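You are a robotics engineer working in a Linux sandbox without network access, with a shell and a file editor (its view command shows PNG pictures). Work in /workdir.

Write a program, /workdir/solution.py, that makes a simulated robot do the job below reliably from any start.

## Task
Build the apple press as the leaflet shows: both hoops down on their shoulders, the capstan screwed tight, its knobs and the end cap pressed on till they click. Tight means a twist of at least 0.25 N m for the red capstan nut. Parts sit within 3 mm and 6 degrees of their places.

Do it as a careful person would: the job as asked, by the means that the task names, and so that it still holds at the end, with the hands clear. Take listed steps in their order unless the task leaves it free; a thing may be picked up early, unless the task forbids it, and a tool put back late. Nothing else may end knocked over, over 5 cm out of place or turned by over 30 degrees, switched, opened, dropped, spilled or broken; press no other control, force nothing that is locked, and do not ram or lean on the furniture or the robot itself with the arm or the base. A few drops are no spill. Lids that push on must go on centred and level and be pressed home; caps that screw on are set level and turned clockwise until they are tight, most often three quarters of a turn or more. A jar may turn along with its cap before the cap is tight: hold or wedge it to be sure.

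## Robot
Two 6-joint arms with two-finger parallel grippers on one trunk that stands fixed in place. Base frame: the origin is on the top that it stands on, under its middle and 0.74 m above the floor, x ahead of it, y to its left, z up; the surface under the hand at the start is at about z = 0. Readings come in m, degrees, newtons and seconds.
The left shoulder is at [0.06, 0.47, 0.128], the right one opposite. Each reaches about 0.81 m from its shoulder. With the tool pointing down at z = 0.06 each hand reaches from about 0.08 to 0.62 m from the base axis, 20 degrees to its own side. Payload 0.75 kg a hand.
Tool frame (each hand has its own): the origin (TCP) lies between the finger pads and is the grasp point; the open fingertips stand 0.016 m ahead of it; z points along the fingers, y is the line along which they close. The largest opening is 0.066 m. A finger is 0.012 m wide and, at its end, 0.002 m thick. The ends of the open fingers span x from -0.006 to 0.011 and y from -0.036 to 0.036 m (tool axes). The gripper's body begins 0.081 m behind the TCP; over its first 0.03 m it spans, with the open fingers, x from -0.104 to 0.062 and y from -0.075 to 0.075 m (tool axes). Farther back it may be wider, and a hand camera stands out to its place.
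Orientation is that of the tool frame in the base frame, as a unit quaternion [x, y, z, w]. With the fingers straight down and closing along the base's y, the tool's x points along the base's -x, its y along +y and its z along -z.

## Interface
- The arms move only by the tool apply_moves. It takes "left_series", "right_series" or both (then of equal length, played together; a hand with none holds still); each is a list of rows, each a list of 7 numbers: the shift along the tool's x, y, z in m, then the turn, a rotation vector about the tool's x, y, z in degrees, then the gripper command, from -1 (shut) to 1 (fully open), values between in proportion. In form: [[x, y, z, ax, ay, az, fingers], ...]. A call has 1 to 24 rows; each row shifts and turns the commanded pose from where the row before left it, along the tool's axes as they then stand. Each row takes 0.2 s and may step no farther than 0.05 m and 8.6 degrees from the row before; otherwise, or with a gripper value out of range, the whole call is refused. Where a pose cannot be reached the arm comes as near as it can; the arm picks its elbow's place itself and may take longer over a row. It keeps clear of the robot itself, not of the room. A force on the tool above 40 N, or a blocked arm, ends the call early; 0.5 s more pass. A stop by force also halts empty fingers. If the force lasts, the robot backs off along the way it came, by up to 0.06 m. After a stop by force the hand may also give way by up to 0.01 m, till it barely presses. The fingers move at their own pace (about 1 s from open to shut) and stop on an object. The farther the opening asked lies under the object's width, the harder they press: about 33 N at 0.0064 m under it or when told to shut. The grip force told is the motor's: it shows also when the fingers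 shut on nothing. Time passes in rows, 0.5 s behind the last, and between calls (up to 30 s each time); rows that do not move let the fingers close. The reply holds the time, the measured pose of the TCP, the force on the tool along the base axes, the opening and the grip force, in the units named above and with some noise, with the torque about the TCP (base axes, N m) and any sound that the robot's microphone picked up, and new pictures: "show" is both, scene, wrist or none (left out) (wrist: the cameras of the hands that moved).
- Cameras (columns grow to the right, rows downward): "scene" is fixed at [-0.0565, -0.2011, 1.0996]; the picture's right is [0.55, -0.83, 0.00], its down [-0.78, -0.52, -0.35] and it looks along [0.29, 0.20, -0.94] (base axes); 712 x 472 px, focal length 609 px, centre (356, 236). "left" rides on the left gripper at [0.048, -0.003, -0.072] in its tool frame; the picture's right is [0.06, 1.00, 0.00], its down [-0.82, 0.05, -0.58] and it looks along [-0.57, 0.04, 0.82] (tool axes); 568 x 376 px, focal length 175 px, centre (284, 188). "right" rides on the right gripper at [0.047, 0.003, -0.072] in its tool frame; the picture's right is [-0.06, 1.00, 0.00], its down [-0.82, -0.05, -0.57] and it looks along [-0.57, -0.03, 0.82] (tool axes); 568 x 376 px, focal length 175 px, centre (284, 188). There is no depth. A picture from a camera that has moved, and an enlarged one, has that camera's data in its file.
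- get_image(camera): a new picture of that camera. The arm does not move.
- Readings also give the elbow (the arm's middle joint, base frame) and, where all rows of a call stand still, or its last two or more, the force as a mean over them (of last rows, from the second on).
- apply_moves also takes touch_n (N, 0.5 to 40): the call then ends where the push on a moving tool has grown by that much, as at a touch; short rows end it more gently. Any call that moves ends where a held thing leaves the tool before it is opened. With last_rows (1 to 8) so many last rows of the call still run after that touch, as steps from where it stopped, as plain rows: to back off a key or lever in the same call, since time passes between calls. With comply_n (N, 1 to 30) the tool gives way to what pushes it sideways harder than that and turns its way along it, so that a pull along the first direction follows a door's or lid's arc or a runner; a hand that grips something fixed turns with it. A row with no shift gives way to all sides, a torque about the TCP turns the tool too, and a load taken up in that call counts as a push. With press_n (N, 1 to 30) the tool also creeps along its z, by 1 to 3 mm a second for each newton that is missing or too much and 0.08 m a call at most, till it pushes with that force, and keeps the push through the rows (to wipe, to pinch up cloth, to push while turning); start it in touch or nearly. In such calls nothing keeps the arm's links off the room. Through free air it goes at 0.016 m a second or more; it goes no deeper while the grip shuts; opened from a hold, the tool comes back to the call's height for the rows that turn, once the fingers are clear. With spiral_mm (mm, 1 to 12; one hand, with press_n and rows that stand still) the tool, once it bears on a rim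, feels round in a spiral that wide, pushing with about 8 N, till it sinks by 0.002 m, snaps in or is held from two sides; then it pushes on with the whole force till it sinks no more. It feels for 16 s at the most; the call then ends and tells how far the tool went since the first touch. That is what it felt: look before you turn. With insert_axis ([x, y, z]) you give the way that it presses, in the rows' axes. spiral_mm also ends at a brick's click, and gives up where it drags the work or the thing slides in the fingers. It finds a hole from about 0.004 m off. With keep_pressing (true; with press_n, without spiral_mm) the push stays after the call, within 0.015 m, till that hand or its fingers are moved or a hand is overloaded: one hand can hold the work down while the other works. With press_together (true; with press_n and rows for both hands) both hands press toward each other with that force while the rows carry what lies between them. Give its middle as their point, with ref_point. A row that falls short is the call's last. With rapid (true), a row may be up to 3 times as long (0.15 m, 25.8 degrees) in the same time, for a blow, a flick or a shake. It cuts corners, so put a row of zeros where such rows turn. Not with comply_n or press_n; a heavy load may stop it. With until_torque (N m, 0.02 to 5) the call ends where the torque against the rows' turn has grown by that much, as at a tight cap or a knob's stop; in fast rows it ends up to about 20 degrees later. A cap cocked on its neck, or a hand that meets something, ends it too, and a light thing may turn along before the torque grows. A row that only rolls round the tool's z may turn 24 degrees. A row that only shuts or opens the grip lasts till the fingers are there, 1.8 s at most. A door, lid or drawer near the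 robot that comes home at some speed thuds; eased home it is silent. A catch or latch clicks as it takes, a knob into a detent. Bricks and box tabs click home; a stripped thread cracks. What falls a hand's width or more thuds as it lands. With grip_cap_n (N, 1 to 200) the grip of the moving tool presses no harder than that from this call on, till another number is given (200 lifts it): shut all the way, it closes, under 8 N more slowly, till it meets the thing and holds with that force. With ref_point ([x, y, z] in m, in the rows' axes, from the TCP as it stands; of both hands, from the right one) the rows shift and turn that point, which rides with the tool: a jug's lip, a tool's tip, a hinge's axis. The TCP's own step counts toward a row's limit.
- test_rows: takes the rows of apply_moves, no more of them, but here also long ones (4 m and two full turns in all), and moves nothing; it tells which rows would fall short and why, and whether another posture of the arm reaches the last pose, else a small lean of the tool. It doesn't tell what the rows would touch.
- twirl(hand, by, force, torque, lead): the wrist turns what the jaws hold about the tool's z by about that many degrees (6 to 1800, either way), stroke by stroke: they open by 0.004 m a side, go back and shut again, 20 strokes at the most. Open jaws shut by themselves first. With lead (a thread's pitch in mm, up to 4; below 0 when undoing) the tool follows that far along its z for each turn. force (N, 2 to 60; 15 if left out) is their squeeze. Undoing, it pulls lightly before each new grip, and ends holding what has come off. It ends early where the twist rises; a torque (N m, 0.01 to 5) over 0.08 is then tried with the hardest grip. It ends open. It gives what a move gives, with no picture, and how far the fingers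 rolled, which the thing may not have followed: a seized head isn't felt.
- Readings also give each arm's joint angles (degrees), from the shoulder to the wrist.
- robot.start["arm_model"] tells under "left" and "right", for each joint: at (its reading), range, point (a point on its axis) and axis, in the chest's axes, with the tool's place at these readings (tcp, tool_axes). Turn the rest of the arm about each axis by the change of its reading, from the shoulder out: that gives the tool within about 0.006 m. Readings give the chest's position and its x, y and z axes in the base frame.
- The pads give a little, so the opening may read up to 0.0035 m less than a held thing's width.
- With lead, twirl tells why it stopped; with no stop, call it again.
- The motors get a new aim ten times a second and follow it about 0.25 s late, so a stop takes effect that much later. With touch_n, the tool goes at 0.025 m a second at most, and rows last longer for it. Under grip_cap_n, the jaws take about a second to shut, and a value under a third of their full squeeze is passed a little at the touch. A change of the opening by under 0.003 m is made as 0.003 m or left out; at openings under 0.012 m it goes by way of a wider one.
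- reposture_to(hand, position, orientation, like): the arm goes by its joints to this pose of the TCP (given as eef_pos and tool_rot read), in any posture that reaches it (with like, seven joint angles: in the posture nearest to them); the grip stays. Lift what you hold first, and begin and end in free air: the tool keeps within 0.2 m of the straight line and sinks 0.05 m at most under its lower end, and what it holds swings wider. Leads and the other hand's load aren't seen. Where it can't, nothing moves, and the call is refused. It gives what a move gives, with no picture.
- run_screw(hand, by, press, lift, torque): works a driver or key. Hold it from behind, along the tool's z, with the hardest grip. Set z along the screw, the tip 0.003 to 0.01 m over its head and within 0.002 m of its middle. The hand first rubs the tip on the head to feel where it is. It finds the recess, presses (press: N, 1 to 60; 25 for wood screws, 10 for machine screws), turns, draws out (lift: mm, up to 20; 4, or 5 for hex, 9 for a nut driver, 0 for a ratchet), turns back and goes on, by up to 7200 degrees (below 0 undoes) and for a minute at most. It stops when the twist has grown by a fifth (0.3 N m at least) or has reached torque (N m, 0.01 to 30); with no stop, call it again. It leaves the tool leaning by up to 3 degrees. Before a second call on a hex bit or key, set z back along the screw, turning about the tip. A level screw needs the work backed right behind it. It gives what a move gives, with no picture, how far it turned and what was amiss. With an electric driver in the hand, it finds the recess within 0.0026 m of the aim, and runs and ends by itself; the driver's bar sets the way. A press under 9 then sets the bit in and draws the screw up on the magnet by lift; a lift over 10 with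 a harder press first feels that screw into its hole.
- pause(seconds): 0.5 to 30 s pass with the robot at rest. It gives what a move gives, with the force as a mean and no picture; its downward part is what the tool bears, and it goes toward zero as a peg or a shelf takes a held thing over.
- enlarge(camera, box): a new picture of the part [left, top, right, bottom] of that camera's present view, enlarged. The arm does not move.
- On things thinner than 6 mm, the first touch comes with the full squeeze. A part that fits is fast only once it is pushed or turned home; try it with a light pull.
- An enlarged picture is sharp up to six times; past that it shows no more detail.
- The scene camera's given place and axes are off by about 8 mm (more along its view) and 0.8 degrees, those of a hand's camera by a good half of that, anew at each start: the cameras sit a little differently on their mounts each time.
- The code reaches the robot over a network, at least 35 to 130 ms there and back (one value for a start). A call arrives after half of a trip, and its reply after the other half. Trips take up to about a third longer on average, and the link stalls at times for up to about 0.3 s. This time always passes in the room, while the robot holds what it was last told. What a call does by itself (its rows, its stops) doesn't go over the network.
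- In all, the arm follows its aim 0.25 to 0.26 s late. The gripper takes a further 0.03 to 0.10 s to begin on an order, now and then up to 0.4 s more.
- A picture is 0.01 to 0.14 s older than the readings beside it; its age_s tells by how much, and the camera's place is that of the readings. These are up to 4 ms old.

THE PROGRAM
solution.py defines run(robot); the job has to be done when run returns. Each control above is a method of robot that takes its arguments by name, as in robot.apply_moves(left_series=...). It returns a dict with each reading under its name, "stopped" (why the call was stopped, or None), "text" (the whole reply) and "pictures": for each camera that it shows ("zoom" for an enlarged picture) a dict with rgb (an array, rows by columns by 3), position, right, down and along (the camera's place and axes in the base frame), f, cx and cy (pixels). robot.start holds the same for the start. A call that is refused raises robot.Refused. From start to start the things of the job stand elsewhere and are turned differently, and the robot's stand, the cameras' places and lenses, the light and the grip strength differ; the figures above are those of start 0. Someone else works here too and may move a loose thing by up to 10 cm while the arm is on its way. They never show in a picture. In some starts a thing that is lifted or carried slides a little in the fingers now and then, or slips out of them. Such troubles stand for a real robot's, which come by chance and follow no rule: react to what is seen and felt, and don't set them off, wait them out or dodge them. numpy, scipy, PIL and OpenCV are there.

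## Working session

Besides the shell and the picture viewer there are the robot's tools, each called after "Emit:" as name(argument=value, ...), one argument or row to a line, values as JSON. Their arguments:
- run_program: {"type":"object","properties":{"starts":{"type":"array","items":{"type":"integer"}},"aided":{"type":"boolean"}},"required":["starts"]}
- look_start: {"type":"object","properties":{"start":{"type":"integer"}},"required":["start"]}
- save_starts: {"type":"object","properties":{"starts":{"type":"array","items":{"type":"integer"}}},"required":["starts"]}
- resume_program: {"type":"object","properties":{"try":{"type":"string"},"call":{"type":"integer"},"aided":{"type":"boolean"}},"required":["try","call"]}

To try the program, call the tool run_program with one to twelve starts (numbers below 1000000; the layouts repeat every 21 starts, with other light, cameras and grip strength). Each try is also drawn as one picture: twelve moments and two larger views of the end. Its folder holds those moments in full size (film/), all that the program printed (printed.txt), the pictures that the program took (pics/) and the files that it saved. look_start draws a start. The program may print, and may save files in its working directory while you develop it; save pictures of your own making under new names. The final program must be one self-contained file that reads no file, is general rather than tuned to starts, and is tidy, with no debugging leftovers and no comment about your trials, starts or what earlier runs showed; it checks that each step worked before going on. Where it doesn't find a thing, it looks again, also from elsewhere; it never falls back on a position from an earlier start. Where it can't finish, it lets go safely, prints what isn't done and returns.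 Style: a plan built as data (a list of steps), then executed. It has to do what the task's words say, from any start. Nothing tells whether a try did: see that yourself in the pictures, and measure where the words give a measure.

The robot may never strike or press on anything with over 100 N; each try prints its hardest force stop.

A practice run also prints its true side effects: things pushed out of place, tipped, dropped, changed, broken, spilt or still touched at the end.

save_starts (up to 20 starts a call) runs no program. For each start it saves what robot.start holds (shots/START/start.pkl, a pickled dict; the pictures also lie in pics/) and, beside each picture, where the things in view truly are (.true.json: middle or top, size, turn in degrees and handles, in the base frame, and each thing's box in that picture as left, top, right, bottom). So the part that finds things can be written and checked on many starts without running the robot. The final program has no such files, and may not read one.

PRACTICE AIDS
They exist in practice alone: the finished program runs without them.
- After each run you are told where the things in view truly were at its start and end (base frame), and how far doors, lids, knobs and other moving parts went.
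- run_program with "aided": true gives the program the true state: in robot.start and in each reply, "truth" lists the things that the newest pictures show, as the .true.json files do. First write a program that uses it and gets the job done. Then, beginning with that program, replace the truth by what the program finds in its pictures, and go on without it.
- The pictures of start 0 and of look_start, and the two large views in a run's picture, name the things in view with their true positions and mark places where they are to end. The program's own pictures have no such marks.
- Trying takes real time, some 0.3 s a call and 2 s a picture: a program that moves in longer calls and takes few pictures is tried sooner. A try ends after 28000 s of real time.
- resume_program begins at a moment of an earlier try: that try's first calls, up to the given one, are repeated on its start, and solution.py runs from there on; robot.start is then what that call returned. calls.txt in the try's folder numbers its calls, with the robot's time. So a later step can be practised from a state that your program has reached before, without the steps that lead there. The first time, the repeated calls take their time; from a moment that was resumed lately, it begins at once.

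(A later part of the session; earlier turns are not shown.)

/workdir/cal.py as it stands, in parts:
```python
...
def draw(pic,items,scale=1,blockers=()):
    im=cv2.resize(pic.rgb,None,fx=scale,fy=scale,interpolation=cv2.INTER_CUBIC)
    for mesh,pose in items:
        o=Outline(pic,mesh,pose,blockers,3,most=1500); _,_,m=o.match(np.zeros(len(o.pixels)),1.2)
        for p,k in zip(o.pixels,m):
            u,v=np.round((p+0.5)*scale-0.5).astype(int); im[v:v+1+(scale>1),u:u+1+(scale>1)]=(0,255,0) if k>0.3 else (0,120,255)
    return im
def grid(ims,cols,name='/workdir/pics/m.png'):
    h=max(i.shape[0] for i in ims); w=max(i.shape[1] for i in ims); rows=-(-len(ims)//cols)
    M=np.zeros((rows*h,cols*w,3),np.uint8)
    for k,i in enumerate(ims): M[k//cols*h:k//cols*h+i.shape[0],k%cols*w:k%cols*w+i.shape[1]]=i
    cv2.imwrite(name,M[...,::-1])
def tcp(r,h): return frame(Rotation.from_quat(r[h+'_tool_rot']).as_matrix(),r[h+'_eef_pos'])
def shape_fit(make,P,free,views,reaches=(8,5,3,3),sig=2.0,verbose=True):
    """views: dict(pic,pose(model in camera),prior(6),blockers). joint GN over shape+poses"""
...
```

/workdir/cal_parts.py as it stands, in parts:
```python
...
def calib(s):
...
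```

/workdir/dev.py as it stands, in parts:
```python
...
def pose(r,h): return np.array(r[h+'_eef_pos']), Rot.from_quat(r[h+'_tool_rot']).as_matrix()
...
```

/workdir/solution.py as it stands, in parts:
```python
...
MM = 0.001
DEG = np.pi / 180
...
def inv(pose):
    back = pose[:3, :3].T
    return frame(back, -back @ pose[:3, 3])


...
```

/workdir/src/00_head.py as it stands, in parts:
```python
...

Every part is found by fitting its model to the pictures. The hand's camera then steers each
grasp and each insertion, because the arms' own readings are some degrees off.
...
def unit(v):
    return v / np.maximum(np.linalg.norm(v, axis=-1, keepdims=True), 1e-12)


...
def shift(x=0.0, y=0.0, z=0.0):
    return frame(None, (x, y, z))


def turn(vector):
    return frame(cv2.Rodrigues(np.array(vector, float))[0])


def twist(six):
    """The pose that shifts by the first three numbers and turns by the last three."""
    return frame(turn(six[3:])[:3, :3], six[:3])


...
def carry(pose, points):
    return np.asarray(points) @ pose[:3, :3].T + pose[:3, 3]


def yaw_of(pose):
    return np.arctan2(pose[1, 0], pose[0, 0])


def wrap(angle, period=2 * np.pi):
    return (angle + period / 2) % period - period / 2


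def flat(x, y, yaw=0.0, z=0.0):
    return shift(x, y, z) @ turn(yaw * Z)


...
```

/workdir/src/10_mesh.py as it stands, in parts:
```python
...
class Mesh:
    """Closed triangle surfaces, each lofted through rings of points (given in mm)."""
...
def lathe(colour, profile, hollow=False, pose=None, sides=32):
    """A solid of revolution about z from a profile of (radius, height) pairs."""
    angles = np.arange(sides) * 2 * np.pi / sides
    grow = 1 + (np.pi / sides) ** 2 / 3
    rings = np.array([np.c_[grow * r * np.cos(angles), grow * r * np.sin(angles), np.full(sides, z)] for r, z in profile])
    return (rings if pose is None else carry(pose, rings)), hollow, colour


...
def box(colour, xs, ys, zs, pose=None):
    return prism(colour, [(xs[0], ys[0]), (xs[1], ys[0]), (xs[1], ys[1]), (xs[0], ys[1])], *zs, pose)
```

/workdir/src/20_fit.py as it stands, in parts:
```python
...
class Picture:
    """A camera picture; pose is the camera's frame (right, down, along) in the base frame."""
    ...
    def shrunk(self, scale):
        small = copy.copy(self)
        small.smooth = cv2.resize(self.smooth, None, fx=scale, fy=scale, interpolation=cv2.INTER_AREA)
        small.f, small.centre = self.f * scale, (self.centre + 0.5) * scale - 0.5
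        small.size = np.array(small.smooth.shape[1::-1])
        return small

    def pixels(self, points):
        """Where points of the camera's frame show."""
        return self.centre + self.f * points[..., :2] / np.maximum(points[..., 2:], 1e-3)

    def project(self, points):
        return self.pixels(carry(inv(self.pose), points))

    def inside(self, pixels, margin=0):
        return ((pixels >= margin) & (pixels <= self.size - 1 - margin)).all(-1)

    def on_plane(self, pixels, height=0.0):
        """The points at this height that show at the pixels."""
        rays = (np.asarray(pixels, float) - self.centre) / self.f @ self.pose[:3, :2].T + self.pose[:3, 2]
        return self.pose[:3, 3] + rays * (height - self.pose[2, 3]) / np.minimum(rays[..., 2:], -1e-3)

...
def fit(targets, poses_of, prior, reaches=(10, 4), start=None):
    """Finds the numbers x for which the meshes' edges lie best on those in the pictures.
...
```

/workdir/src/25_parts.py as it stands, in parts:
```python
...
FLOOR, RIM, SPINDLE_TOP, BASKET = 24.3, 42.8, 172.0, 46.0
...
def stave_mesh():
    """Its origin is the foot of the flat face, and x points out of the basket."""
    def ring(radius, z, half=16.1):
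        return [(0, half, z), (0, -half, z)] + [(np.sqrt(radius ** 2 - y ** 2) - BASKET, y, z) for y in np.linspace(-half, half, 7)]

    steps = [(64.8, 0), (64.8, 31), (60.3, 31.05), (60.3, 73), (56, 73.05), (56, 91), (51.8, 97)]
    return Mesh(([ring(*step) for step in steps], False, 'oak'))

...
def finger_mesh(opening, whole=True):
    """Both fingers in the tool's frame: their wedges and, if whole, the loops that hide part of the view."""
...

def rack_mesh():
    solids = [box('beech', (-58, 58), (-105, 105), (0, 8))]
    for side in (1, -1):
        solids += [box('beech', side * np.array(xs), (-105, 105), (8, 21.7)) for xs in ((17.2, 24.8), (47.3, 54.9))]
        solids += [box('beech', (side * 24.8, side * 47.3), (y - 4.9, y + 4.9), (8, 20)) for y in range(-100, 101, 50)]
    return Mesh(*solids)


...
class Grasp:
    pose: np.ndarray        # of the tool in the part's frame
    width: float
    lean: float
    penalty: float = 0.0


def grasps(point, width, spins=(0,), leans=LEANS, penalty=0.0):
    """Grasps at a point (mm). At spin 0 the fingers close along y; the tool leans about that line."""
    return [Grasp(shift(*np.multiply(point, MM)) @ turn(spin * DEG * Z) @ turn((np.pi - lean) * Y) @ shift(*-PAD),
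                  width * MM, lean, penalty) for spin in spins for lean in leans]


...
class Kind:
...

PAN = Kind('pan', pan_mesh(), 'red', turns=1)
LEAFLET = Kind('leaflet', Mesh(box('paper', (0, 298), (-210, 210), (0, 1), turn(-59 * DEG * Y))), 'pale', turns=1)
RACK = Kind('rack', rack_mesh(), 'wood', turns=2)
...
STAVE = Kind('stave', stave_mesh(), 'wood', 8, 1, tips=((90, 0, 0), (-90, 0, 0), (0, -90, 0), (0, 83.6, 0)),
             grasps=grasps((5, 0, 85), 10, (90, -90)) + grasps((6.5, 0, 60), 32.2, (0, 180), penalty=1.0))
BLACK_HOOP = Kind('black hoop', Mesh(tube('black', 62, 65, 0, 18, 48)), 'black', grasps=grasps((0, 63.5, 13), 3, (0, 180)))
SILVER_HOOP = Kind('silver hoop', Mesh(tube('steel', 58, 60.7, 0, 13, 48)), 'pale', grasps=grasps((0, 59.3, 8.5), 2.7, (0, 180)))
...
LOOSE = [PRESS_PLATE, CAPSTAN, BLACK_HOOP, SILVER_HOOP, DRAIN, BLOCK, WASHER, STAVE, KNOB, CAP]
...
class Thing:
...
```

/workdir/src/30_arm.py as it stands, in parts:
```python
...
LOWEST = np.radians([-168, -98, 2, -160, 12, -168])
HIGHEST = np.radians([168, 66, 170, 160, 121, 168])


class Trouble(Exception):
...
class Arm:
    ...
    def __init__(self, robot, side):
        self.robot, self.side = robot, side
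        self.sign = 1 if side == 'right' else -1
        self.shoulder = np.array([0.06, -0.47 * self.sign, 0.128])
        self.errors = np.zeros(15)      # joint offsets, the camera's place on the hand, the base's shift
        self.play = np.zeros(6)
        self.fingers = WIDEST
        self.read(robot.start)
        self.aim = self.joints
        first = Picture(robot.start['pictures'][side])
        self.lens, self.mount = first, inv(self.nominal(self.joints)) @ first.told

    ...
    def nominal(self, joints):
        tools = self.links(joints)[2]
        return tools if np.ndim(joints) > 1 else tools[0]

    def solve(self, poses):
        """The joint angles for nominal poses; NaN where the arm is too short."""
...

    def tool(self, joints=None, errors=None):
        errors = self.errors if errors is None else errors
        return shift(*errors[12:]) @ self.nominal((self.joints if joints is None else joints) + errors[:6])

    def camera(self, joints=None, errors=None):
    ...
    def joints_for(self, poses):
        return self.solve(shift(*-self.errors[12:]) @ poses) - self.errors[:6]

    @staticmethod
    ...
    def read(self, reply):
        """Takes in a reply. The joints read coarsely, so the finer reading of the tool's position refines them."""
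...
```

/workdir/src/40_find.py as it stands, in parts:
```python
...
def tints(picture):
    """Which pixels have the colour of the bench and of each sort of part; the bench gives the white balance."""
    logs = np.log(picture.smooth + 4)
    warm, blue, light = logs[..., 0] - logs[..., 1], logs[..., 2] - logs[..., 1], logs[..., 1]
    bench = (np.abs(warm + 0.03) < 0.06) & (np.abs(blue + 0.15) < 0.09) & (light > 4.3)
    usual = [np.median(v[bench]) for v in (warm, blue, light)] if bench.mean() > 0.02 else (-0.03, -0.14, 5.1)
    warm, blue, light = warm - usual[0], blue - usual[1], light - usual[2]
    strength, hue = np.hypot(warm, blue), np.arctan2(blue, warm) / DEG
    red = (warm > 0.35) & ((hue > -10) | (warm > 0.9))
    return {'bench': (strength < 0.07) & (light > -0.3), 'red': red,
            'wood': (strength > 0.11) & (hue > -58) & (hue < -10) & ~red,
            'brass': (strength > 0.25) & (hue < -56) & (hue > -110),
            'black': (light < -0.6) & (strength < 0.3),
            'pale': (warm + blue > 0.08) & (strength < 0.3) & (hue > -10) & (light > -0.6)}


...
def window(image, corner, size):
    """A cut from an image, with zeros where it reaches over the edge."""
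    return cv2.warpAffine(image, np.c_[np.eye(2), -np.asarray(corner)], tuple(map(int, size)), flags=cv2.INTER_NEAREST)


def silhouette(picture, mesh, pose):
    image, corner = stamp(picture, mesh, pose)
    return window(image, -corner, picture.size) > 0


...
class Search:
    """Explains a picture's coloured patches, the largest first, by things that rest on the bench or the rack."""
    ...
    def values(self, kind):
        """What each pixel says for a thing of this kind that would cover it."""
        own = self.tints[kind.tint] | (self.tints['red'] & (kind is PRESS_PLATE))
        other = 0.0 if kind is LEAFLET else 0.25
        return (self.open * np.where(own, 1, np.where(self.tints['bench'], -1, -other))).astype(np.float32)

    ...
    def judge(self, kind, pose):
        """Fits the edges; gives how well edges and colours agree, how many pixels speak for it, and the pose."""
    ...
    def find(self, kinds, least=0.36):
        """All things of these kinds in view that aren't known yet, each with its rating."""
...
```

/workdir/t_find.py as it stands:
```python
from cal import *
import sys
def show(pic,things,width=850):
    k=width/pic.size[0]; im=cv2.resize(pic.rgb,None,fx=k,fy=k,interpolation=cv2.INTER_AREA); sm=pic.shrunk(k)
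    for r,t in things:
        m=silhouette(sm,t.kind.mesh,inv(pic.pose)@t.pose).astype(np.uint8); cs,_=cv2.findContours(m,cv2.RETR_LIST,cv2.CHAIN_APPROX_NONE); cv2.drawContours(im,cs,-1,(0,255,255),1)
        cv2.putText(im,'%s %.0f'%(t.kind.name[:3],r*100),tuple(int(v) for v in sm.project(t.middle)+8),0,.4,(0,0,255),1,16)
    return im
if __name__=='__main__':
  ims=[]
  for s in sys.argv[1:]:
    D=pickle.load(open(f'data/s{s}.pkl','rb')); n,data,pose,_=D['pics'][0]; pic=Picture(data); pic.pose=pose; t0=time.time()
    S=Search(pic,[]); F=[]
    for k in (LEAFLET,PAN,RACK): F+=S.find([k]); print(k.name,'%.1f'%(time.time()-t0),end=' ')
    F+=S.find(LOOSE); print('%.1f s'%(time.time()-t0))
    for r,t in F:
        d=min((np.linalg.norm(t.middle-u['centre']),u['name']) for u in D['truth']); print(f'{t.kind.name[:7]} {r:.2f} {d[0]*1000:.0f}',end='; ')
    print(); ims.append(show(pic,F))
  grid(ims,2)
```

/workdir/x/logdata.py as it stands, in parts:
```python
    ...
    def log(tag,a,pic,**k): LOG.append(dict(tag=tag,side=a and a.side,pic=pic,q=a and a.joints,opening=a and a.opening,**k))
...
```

View /workdir/pics/m.png

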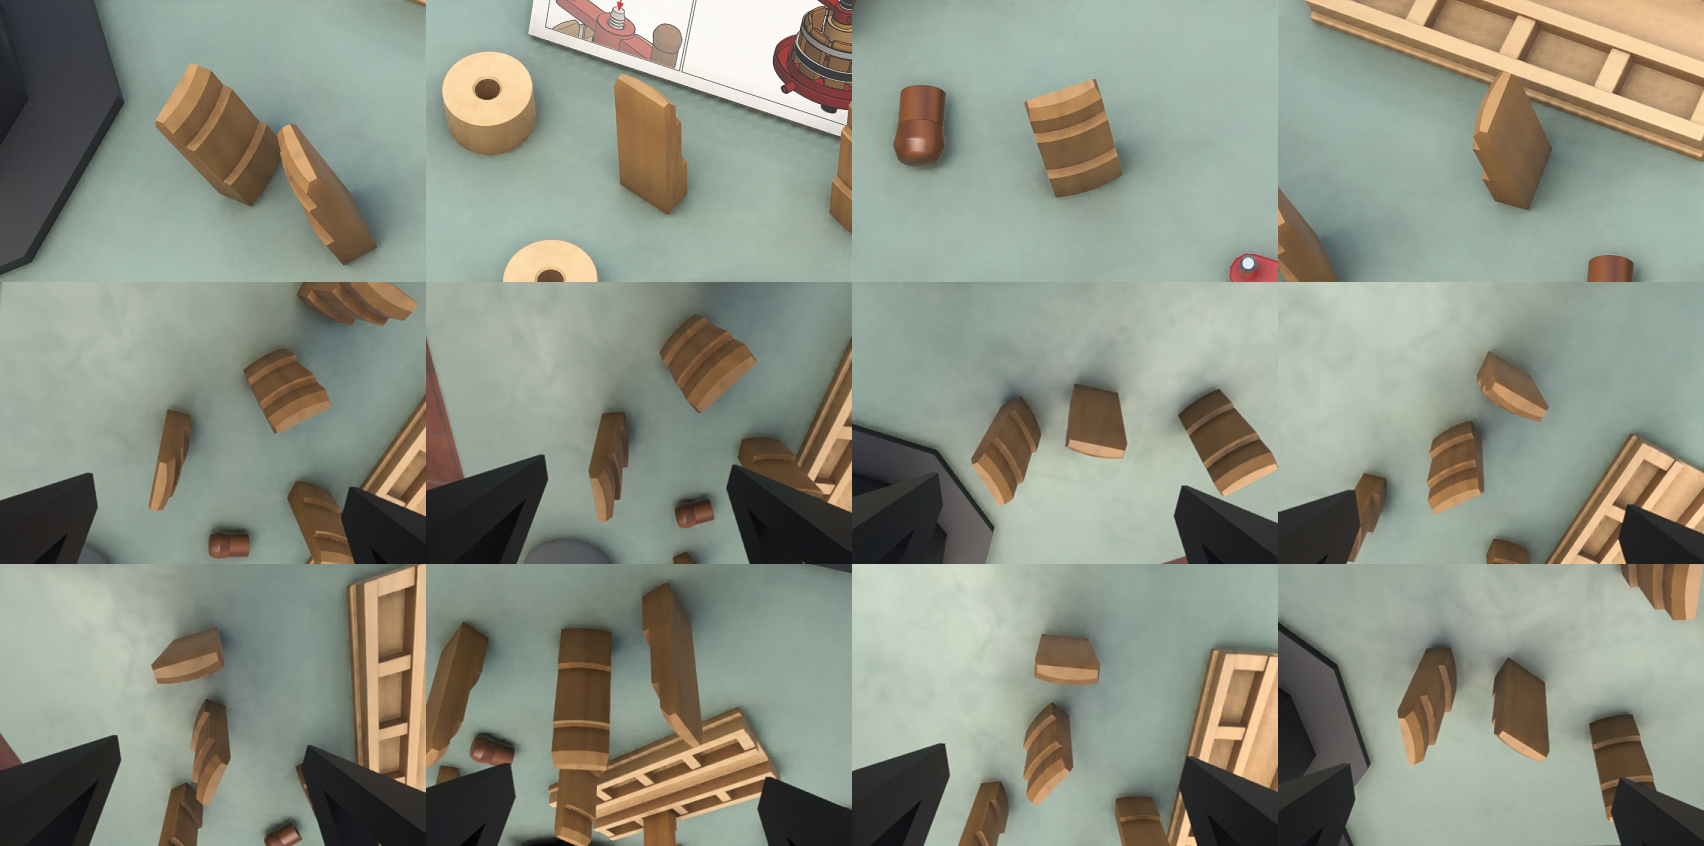

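```bash
cd /workdir && cat > t3.py <<'E'
from cal_parts import *
cam,W=calib(8)
L=pickle.load(open('runs/008_start8/log.pkl','rb'))
e=[e for e in L if e['tag']=='pan'][0]; pic=Picture(e['pic']); base=pic.told
F=fit([(pic,PAN.mesh,[])],lambda x:[inv(base@twist(x))@W],[.008]*3+[.014]*3,(40,16,8,4)); scene=base@twist(F.x)
T=[flat(*t['centre'][:2],(t['yaw']+90)*DEG,t['foot_top_z'][0])@shift(-.0095) for t in L[0]['truth'] if 'stave' in t['name']]
V=[]
for e in L:
    if e['tag']!='stave': continue
    p=Picture(e['pic']); p.pose=scene if e['cam']=='scene' else cam(e['cam'],e['r']); B=inv(p.pose)
    for t in T:
        px=p.project(carry(t,STAVE.mesh.points))
        if not p.inside(px,4).all() or np.ptp(px,axis=0).max()<90: continue
        bl=[(STAVE.mesh,B@u) for u in T if u is not t]
        if e['cam']!='scene': bl.append((finger_mesh(.066),inv(inv(tcp(e['r'],e['cam']))@p.told)))
        F=fit([(p,STAVE.mesh,bl)],lambda x:[B@t@flat(*x)],[.005,.005,.1],(24,10,5))
        if F.score>.4: V.append(dict(pic=p,pose=B@t@flat(*F.x),prior=[.002,.002,.0007,.005,.005,.05],blockers=bl,s=F.score))
print(len(V),np.round([v['s'] for v in V],2))
def st(P):
    def ring(R,z,w,x0=0):
        ys=np.linspace(-w,w,5)
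        return [(x0,w,z),(x0,-w,z)]+[(np.sqrt(R*R-y*y)-46,y,z) for y in ys]
    return Mesh(([ring(P['R0'],0,P['w0']),ring(P['R0'],P['z1'],P['w0']),ring(P['R1'],P['z1b'],P['w1']),ring(P['R1'],P['z2'],P['w1']),ring(P['R2'],P['z2b'],P['w2']),ring(P['R2'],P['z3'],P['w2']),ring(P['R3'],P['H'],P['w3'],P['x3'])],False,'oak'))
P=dict(R0=64.8,R1=60.3,R2=56,R3=51.8,z1=31,z1b=31.05,z2=73,z2b=73.05,z3=91,H=97,w0=16.1,w1=16.1,w2=16.1,w3=15.5,x3=0)
P=shape_fit(st,P,list(P),V,(8,6,4,3,3))
ims=[]
for v in sorted(V,key=lambda v:-np.ptp(v['pic'].pixels(carry(v['fit'],STAVE.mesh.points)),axis=0).prod())[:8]:
    im=draw(v['pic'],[(st(P),v['fit'])],2,v['blockers']); c=(v['pic'].pixels(carry(v['fit'],STAVE.mesh.middle))*2).astype(int)
    ims.append(window(im,c-[210,260],(420,520)))
grid(ims,4)
E
python3 t3.py
```

```text
8 rms [1.14 1.22 1.53 1.05 0.78 0.89] pan [-2.1  4.2 -0. ] [-0.08  0.11  0.88]
37 [0.52 0.44 0.61 0.59 0.48 0.43 0.47 0.48 0.44 0.66 0.44 0.48 0.63 0.54 0.55 0.55 0.57 0.78 0.43 0.73 0.65 0.42 0.68 0.69 0.82 0.65 0.48 0.75 0.45 0.62 0.56 0.8  0.59 0.73 0.66 0.68 0.66]
8 score 0.742
6 score 0.738
4 score 0.735
3 score 0.735
3 score 0.736
{'R0': 65.06, 'R1': 61.07, 'R2': 57.08, 'R3': 53.06, 'z1': 31.17, 'z1b': 31.28, 'z2': 72.92, 'z2b': 74.05, 'z3': 91.18, 'H': 97.32, 'w0': 16.06, 'w1': 16.06, 'w2': 16.05, 'w3': 14.57, 'x3': 1.43}
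sd {'R0': 0.04, 'R1': 0.04, 'R2': 0.04, 'R3': 0.05, 'z1': 0.11, 'z1b': 0.12, 'z2': 0.14, 'z2b': 0.14, 'z3': 0.14, 'H': 0.14, 'w0': 0.03, 'w1': 0.03, 'w2': 0.03, 'w3': 0.04, 'x3': 0.05}
```

View /workdir/pics/m.png

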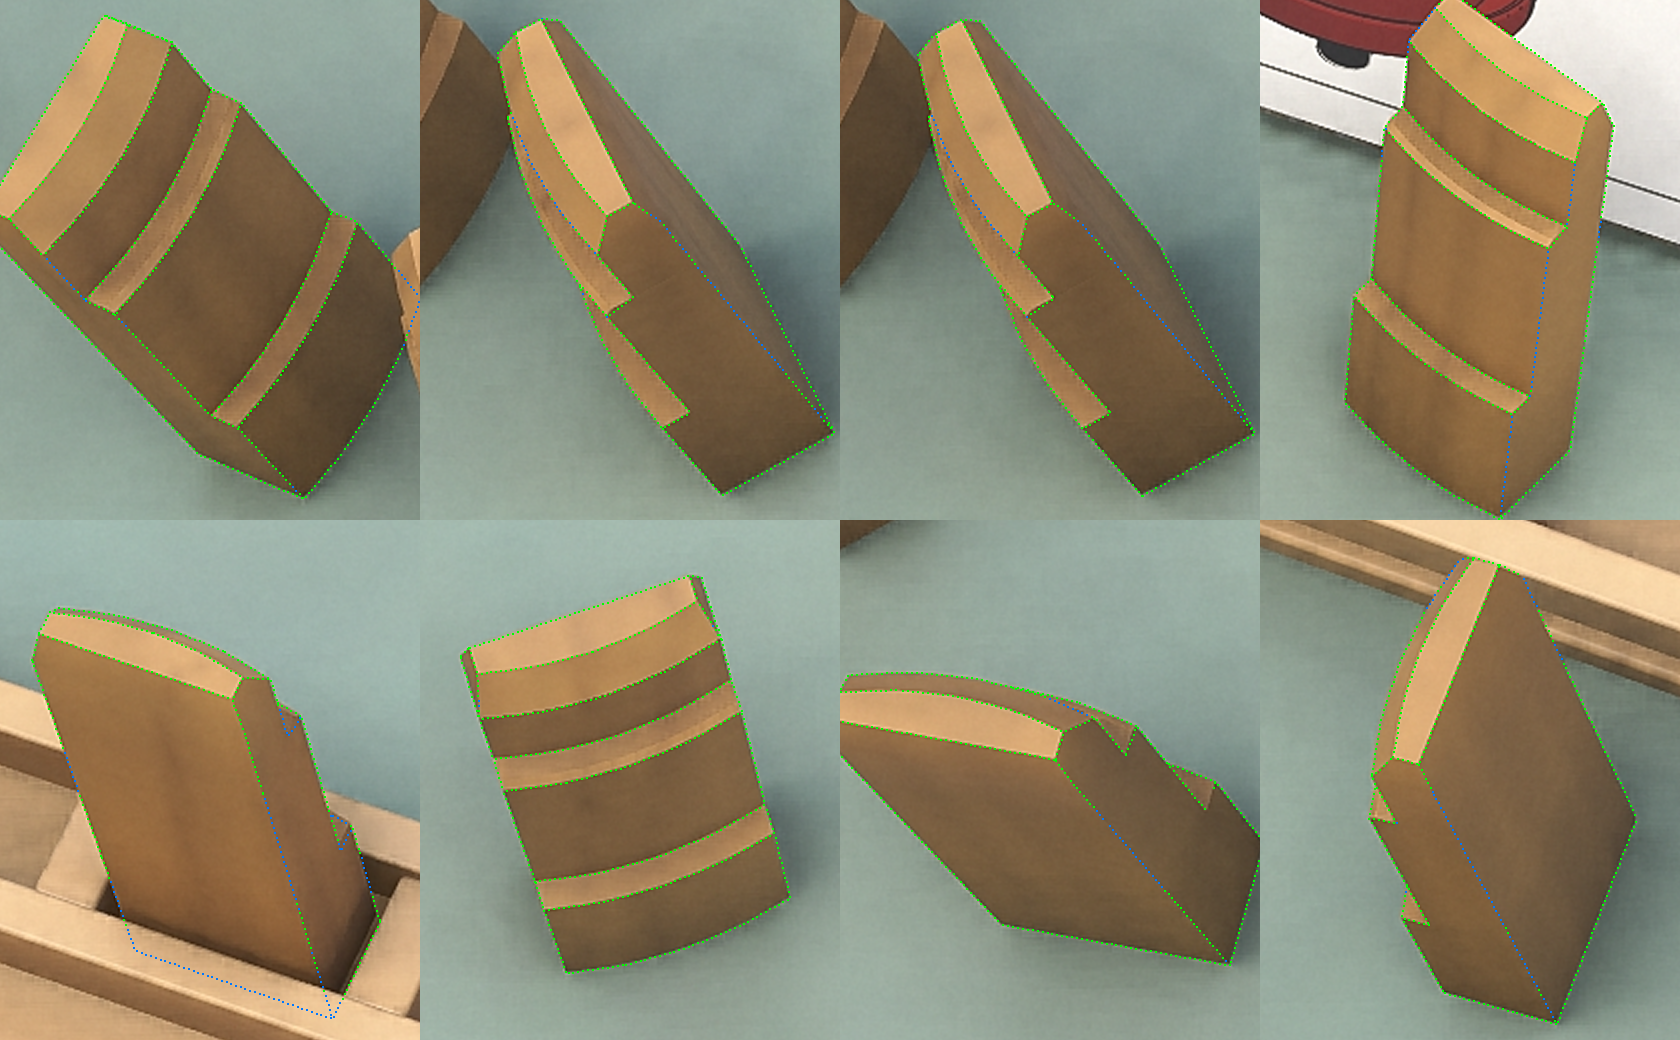

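```bash
cd /workdir && python3 - <<'E'
import re
def sub(f,a,b):
    s=open(f).read(); assert s.count(a)==1,(f,a,s.count(a)); open(f,'w').write(s.replace(a,b))
f='src/25_parts.py'
sub(f,'''    def ring(radius, z, half=16.1):
        return [(0, half, z), (0, -half, z)] + [(np.sqrt(radius ** 2 - y ** 2) - BASKET, y, z) for y in np.linspace(-half, half, 7)]

    steps = [(64.8, 0), (64.8, 31), (60.3, 31.05), (60.3, 73), (56, 73.05), (56, 91), (51.8, 97)]
''','''    def ring(radius, z, half=16.05, face=0.0):
        back = [(np.sqrt(radius ** 2 - y ** 2) - BASKET, y, z) for y in np.linspace(-half, half, 5)]
        return [(face, half, z), (face, -half, z), *back]

    steps = [(65.05, 0), (65.05, 31), (61.05, 31.1), (61.05, 72.8), (57.05, 73.8), (57.05, 91), (53.05, 97.1, 14.55, 1.45)]
''')
sub(f,"grasps((5, 0, 85), 10, (90, -90)) + grasps((6.5, 0, 60), 32.2, (0, 180), penalty=1.0))","grasps((5.5, 0, 83), 11, (90, -90)) + grasps((4.5, 0, 83), 32.1, (0, 180), penalty=1.5))")
sub(f,'''def rack_mesh():''','''def stand_mesh():
    """The robot's fixed parts: the pole in the middle and the feet of both arms."""
    solids = [lathe('steel', [(56, 0), (56, 25), (30, 35), (26, 600)], sides=12)]
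    for side in (1, -1):
        solids.append(lathe('black', [(110, 0), (110, 15), (72, 20), (72, 170)], pose=shift(60, 470 * side), sides=16))
        solids.append(box('black', (-115, 0), (side * 415, side * 525), (0, 60)))
    return Mesh(*solids)


def rack_mesh():''')
sub(f,"PAN = Kind('pan'","STAND = Kind('stand', stand_mesh(), 'black', turns=1)\nPAN = Kind('pan'")
sub(f,'''    pose: np.ndarray

    @property''','''    pose: np.ndarray
    rating: float = 1.0     # how well it matched the last picture that showed it

    @property''')
f='src/30_arm.py'
sub(f,'''        self.errors = np.zeros(15)      # joint offsets, the camera's place on the hand, the base's shift
''','''        self.errors = np.zeros(21)      # joint offsets, the camera's place on the hand, the base's shift, joint gains
        self.nudge = np.eye(4)          # what the last look found to be left of the error
        self.load = None                # the thing that it holds, with its pose in the tool's frame
''')
sub(f,'''    def tool(self, joints=None, errors=None):
        errors = self.errors if errors is None else errors
        return shift(*errors[12:]) @ self.nominal((self.joints if joints is None else joints) + errors[:6])
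''','''    def tool(self, joints=None, errors=None):
        joints, errors = self.joints if joints is None else joints, self.errors if errors is None else errors
        return self.nudge @ shift(*errors[12:15]) @ self.nominal(joints + errors[:6] + errors[15:] * (joints - USUAL))
''')
sub(f,'''        return self.solve(shift(*-self.errors[12:]) @ poses) - self.errors[:6]
''','''        true = self.solve(inv(self.nudge @ shift(*self.errors[12:15])) @ poses)
        return USUAL + (true - self.errors[:6] - USUAL) / (1 + self.errors[15:])
''')
sub(f,'''HIGHEST = np.radians([168, 66, 170, 160, 121, 168])
''','''HIGHEST = np.radians([168, 66, 170, 160, 121, 168])
USUAL, PARKED = np.radians([0, 15, 75, 0, 80, 0]), np.radians([-25, -22, 101, 0, 101, 0])
''')
E
cat > t3.py <<'E'
from cal import *
ims=[]
for s in (1,2):
    D=pickle.load(open(f'data/s{s}.pkl','rb')); n,data,pose,_=D['pics'][0]; pic=Picture(data); pic.pose=pose
    k=850/pic.size[0]; im=cv2.resize(pic.rgb,None,fx=k,fy=k,interpolation=cv2.INTER_AREA); sm=pic.shrunk(k)
    m=silhouette(sm,STAND.mesh,inv(pic.pose)).astype(np.uint8); cs,_=cv2.findContours(m,cv2.RETR_LIST,cv2.CHAIN_APPROX_NONE); cv2.drawContours(im,cs,-1,(0,255,255),1)
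    ims.append(im); print(pose[:3,3])
    T=tints(pic); logs=np.log(pic.smooth+4); w=logs[...,0]-logs[...,1]; b=logs[...,2]-logs[...,1]; l=logs[...,1]
    f=np.dstack([v-np.median(v[T['bench']]) for v in (w,b,l)]); print('bench light pct',np.percentile(f[...,2][T['bench']],[1,10,50,90,95,99]))
    for p in ([.24,.1,.04],[.24,-.15,.04],[.26,-.1,.08],[.3,.1,.14]):
        c=pic.project(D['pan'][:3,3]+p).astype(int); r=f[max(c[1]-40,0):c[1]+40,c[0]-40:c[0]+40].reshape(-1,3); print(np.median(r,0))
grid(ims,2)
import json
P=[]
for s in range(20):
    for t in json.load(open(f'shots/{s}/pics/000_scene.true.json')) if isinstance(json.load(open(f'shots/{s}/pics/000_scene.true.json')),list) else json.load(open(f'shots/{s}/pics/000_scene.true.json'))['things']: P.append((t['name'],*t['centre']))
for n in sorted(set(p[0] for p in P)):
    A=np.array([p[1:] for p in P if p[0]==n]); print(n,len(A),A.min(0),A.max(0))
E
python3 t3.py
```

```text
[-0.014 -0.203  1.125]
bench light pct [-0.237 -0.106  0.     0.083  0.095  0.109]
[0.111 0.035 0.381]
[ 0.449  0.008 -0.906]
[0.127 0.025 0.392]
[0.057 0.09  0.372]
[-0.009  0.213  1.092]
bench light pct [-0.246 -0.096  0.     0.07   0.243  0.259]
[0.011 0.04  0.244]
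[ 0.372  0.044 -0.857]
[0.012 0.056 0.254]
[0.056 0.06  0.143]
black hoop 20 [ 0.11  -0.459  0.009] [ 0.352 -0.239  0.009]
brass thrust washer 20 [ 0.095 -0.403  0.005] [0.511 0.2   0.005]
oak stave 158 [-0.051 -0.143  0.016] [0.58  0.512 0.057]
red capstan nut 2 [ 0.491 -0.287  0.016] [ 0.501 -0.22   0.016]
red press pan 20 [ 0.245 -0.057  0.086] [0.406 0.082 0.086]
round beech block 40 [ 0.033 -0.154  0.014] [0.616 0.442 0.014]
silver hoop 20 [0.383 0.178 0.007] [0.601 0.503 0.007]
steel drain plate 20 [ 0.095 -0.272  0.009] [0.477 0.091 0.009]
wooden press plate 20 [ 0.164 -0.277  0.014] [0.502 0.034 0.014]
```

View /workdir/pics/m.png

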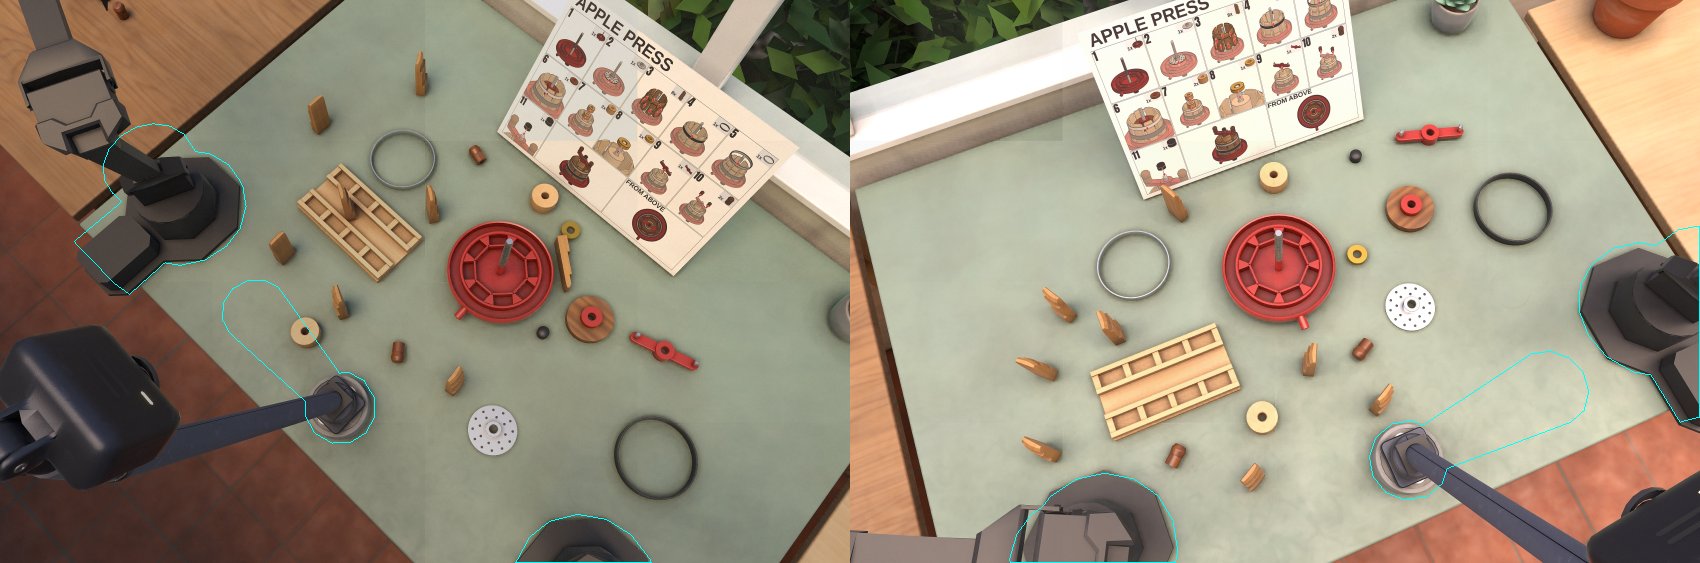

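```bash
cd /workdir && cat > t3.py <<'E'
from cal import *
N=[]
for s,px in ((1,((335,403),(160,447))),(2,((575,460),(735,557)))):
    D=pickle.load(open(f'data/s{s}.pkl','rb')); n,data,pose,_=D['pics'][0]; pic=Picture(data); pic.pose=pose; sm=pic.shrunk(850/pic.size[0])
    a,b=(sm.on_plane(p)-pose[:3,3] for p in px); n=unit(np.cross(a,b)); N.append((n,n@pose[:3,3]))
for z in (0,.05,.1,.3,.5,.7): print(z,np.linalg.solve([N[0][0],N[1][0],Z],[N[0][1],N[1][1],z]))
import json
for s in range(20):
    T=json.load(open(f'shots/{s}/pics/000_scene.true.json')); T=T if isinstance(T,list) else T['things']
    print(s,[(np.round(t['centre'],2).tolist()) for t in T if t['centre'][0]<0.07 or abs(t['centre'][1])>.45])
E
python3 t3.py
```

```text
0 [ 0.024 -0.002  0.   ]
0.05 [ 0.008 -0.002  0.05 ]
0.1 [-0.007 -0.002  0.1  ]
0.3 [-0.07  -0.002  0.3  ]
0.5 [-0.132 -0.003  0.5  ]
0.7 [-0.194 -0.003  0.7  ]
0 [[0.07, 0.3, 0.05]]
1 [[0.05, 0.13, 0.01]]
2 [[0.34, 0.47, 0.05], [0.06, 0.22, 0.05]]
3 [[0.07, 0.15, 0.05]]
4 [[0.02, 0.1, 0.05]]
5 [[0.46, 0.47, 0.05], [0.27, 0.5, 0.05], [0.35, 0.48, 0.05], [0.03, 0.3, 0.01]]
6 [[-0.05, 0.3, 0.05], [0.04, 0.27, 0.05], [0.06, 0.18, 0.05]]
7 [[0.07, 0.29, 0.05], [0.01, 0.1, 0.05]]
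8 [[0.04, 0.17, 0.05]]
9 [[0.06, 0.23, 0.05], [0.52, 0.45, 0.01]]
10 [[0.3, 0.48, 0.05]]
11 [[0.05, 0.35, 0.05], [0.04, 0.14, 0.05]]
12 [[0.26, -0.46, 0.01]]
13 [[0.39, 0.48, 0.05]]
14 [[0.3, 0.51, 0.05], [0.07, 0.22, 0.05]]
15 [[0.04, 0.26, 0.05], [0.39, 0.5, 0.01]]
16 [[0.05, 0.13, 0.05]]
17 []
18 [[0.3, -0.46, 0.01]]
19 []
```

View /workdir/start0/pics/000_left.png

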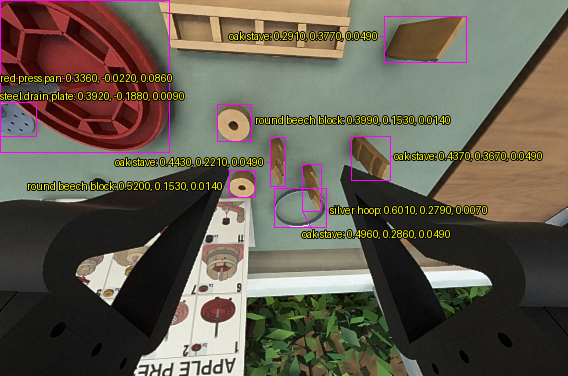

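```bash
cd /workdir && cat > ed.py <<'E'
def sub(f,a,b):
    f='/workdir/src/'+f if '/' not in f else f
    s=open(f).read(); assert s.count(a)==1,(f,a,s.count(a)); open(f,'w').write(s.replace(a,b))
E
python3 - <<'E'
from ed import sub
f='25_parts.py'
sub(f,'''    solids = [lathe('steel', [(56, 0), (56, 25), (30, 35), (26, 600)], sides=12)]
''','''    solids = [lathe('steel', [(56, 0), (56, 25), (34, 35), (34, 80)], sides=12),
              lathe('steel', [(27, 0), (32, 680)], pose=shift(3, 0, 60) @ turn(-17.3 * DEG * Y), sides=8)]
''')
sub(f,"box('black', (-115, 0), (side * 415, side * 525), (0, 60))","box('black', (-125, 0), (side * 410, side * 530), (0, 65))")
f='40_find.py'
sub(f,'''    return {'bench': (strength < 0.07) & (light > -0.3), 'red': red,
            'wood': (strength > 0.11) & (hue > -58) & (hue < -10) & ~red,
            'brass': (strength > 0.25) & (hue < -56) & (hue > -110),
            'black': (light < -0.6) & (strength < 0.3),
            'pale': (warm + blue > 0.08) & (strength < 0.3) & (hue > -10) & (light > -0.6)}
''','''    glare = picture.smooth[..., 0] > 243
    return {'bench': (strength < 0.07) & (light > -0.3) & ~glare, 'red': red,
            'wood': (strength > 0.11) & (hue > -58) & (hue < -10) & ~red | glare & (blue < -0.03) & (blue > -0.35),
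            'brass': (strength > 0.25) & (hue < -56) & (hue > -110),
            'black': (light < -0.6) & (strength < 0.3),
            'pale': (warm + blue > 0.08) & (strength < 0.3) & (hue > -10) & (light > -0.6) | glare & (blue > 0)}
''')
sub(f,"other = 0.0 if kind is LEAFLET else 0.25","other = 0.0 if kind in (LEAFLET, SILVER_HOOP) else 0.25")
sub('t_find.py'.join(['./','']),"S=Search(pic,[]); F=[]\n    for k in (LEAFLET,PAN,RACK): F+=S.find([k])","S=Search(pic,[Thing(STAND,np.eye(4))]); F=[]\n    for k in (LEAFLET,PAN,RACK): F+=S.find([k],0.2 if k is LEAFLET else .36)")
E
python3 t_find.py 1 2 5
cat > t3.py <<'E'
from cal import *
import json
for s in range(20):
    T=json.load(open(f'shots/{s}/pics/000_scene.true.json')); T=T if isinstance(T,list) else T['things']
    U=[t for t in T if 'stave' in t['name'] and (t['foot_top_z'][0]>0.003 or t['tilt']>3)]
    if not U: continue
    st=pickle.load(open(f'shots/{s}/start.pkl','rb')); pic=Picture(st['pictures']['scene'])
    S=Search(pic,[]); R=S.find([RACK])
    if not R: print(s,'no rack',U); continue
    r,R=max(R,key=lambda p:p[0])
    print(s,'%.2f'%r,[((carry(inv(R.pose),t['centre'])/MM).round(0).tolist(),round(wrap(t['yaw']*DEG+np.pi/2-yaw_of(R.pose))/DEG),t['tilt']) for t in U])
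E
python3 t3.py
```

```text
leaflet 3.6 pan 5.4 rack 7.8 10.6 s
leaflet 0.39 177; pan 0.71 10; rack 0.73 52; block 0.75 3; block 0.79 4; press p 0.77 3; stave 0.79 5; stave 0.78 3; stave 0.81 4; stave 0.64 2; stave 0.70 4; stave 0.63 5; stave 0.67 2; knob 0.79 119; knob 0.81 136; capstan 0.76 131; black h 0.76 3; end cap 0.81 87; end cap 0.39 454; drain p 0.63 2; silver  0.55 4; washer 0.78 4; 
leaflet 2.6 pan 4.2 rack 6.4 12.3 s
leaflet 0.48 175; leaflet 0.20 371; leaflet 0.20 371; pan 0.73 10; rack 0.83 114; block 0.77 4; block 0.80 3; press p 0.81 2; stave 0.59 6; stave 0.72 8; stave 0.72 5; stave 0.71 7; stave 0.72 8; stave 0.71 5; stave 0.67 2; stave 0.71 3; knob 0.83 96; knob 0.81 135; capstan 0.75 150; black h 0.80 4; end cap 0.79 134; drain p 0.74 1; silver  0.65 6; washer 0.82 2; 
leaflet 3.6 pan 5.5 rack 8.2 16.5 s
leaflet 0.34 205; pan 0.72 11; rack 0.77 58; block 0.78 10; block 0.79 7; press p 0.77 4; stave 0.75 11; stave 0.71 7; stave 0.76 8; stave 0.64 10; stave 0.60 7; stave 0.66 10; knob 0.85 148; knob 0.83 93; capstan 0.80 4; black h 0.82 3; end cap 0.81 97; drain p 0.67 6; washer 0.79 5; 
1 0.67 [([199.0, -327.0, 16.0], -110, 90), ([1.0, 19.0, 57.0], -31, 0)]
5 0.69 [([-47.0, -37.0, 57.0], -1, 0)]
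6 0.74 [([2.0, 72.0, 57.0], 18, 0)]
8 0.77 [([33.0, -20.0, 57.0], 0, 0)]
10 0.68 [([2.0, 79.0, 57.0], 15, 0)]
16 0.54 [([-53.0, -73.0, 57.0], 0, 0)]
```

```bash
cd /workdir && cat > t3.py <<'E'
from t_find import *
ims=[]
for s in (1,5):
    D=pickle.load(open(f'data/s{s}.pkl','rb')); n,data,pose,_=D['pics'][0]; pic=Picture(data); pic.pose=pose
    S=Search(pic,[Thing(STAND,np.eye(4))]); F=[]
    for k in (LEAFLET,PAN,RACK): F+=S.find([k],0.2 if k is LEAFLET else .36)
    F+=S.find(LOOSE); K=S.known
    if s==5:
        t=[u for u in D['truth'] if 'silver' in u['name']][0]; print('judge',Search(pic,[]).judge(SILVER_HOOP,flat(*t['centre'][:2]))[:2])
    for n,data,pose,tc in D['pics'][1:5]:
        pic=Picture(data); pic.pose=pose; pic.covers=[(finger_mesh(.066),tc)]; t0=time.time()
        S=Search(pic,K); G=S.find([STAVE,SILVER_HOOP]); print(s,'%.1f'%(time.time()-t0),[(t.kind.name,round(r,2),round(min(np.linalg.norm(t.middle-u['centre']) for u in D['truth'])*1000)) for r,t in G])
        ims.append(show(pic,G+[(0,t) for t in K[1:] if pic.inside(pic.project(t.middle))],425))
grid(ims,4)
E
python3 t3.py
```

```text
1 0.1 []
1 0.0 []
1 0.8 []
1 0.1 []
judge (np.float64(0.07879873219559942), np.float32(171.0))
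5 0.1 [('silver hoop', np.float64(0.78), 6)]
5 1.5 [('silver hoop', np.float64(0.79), 2)]
5 0.3 [('silver hoop', np.float64(0.36), 4)]
5 0.3 [('stave', np.float64(0.79), 123), ('silver hoop', np.float64(0.41), 5)]
```

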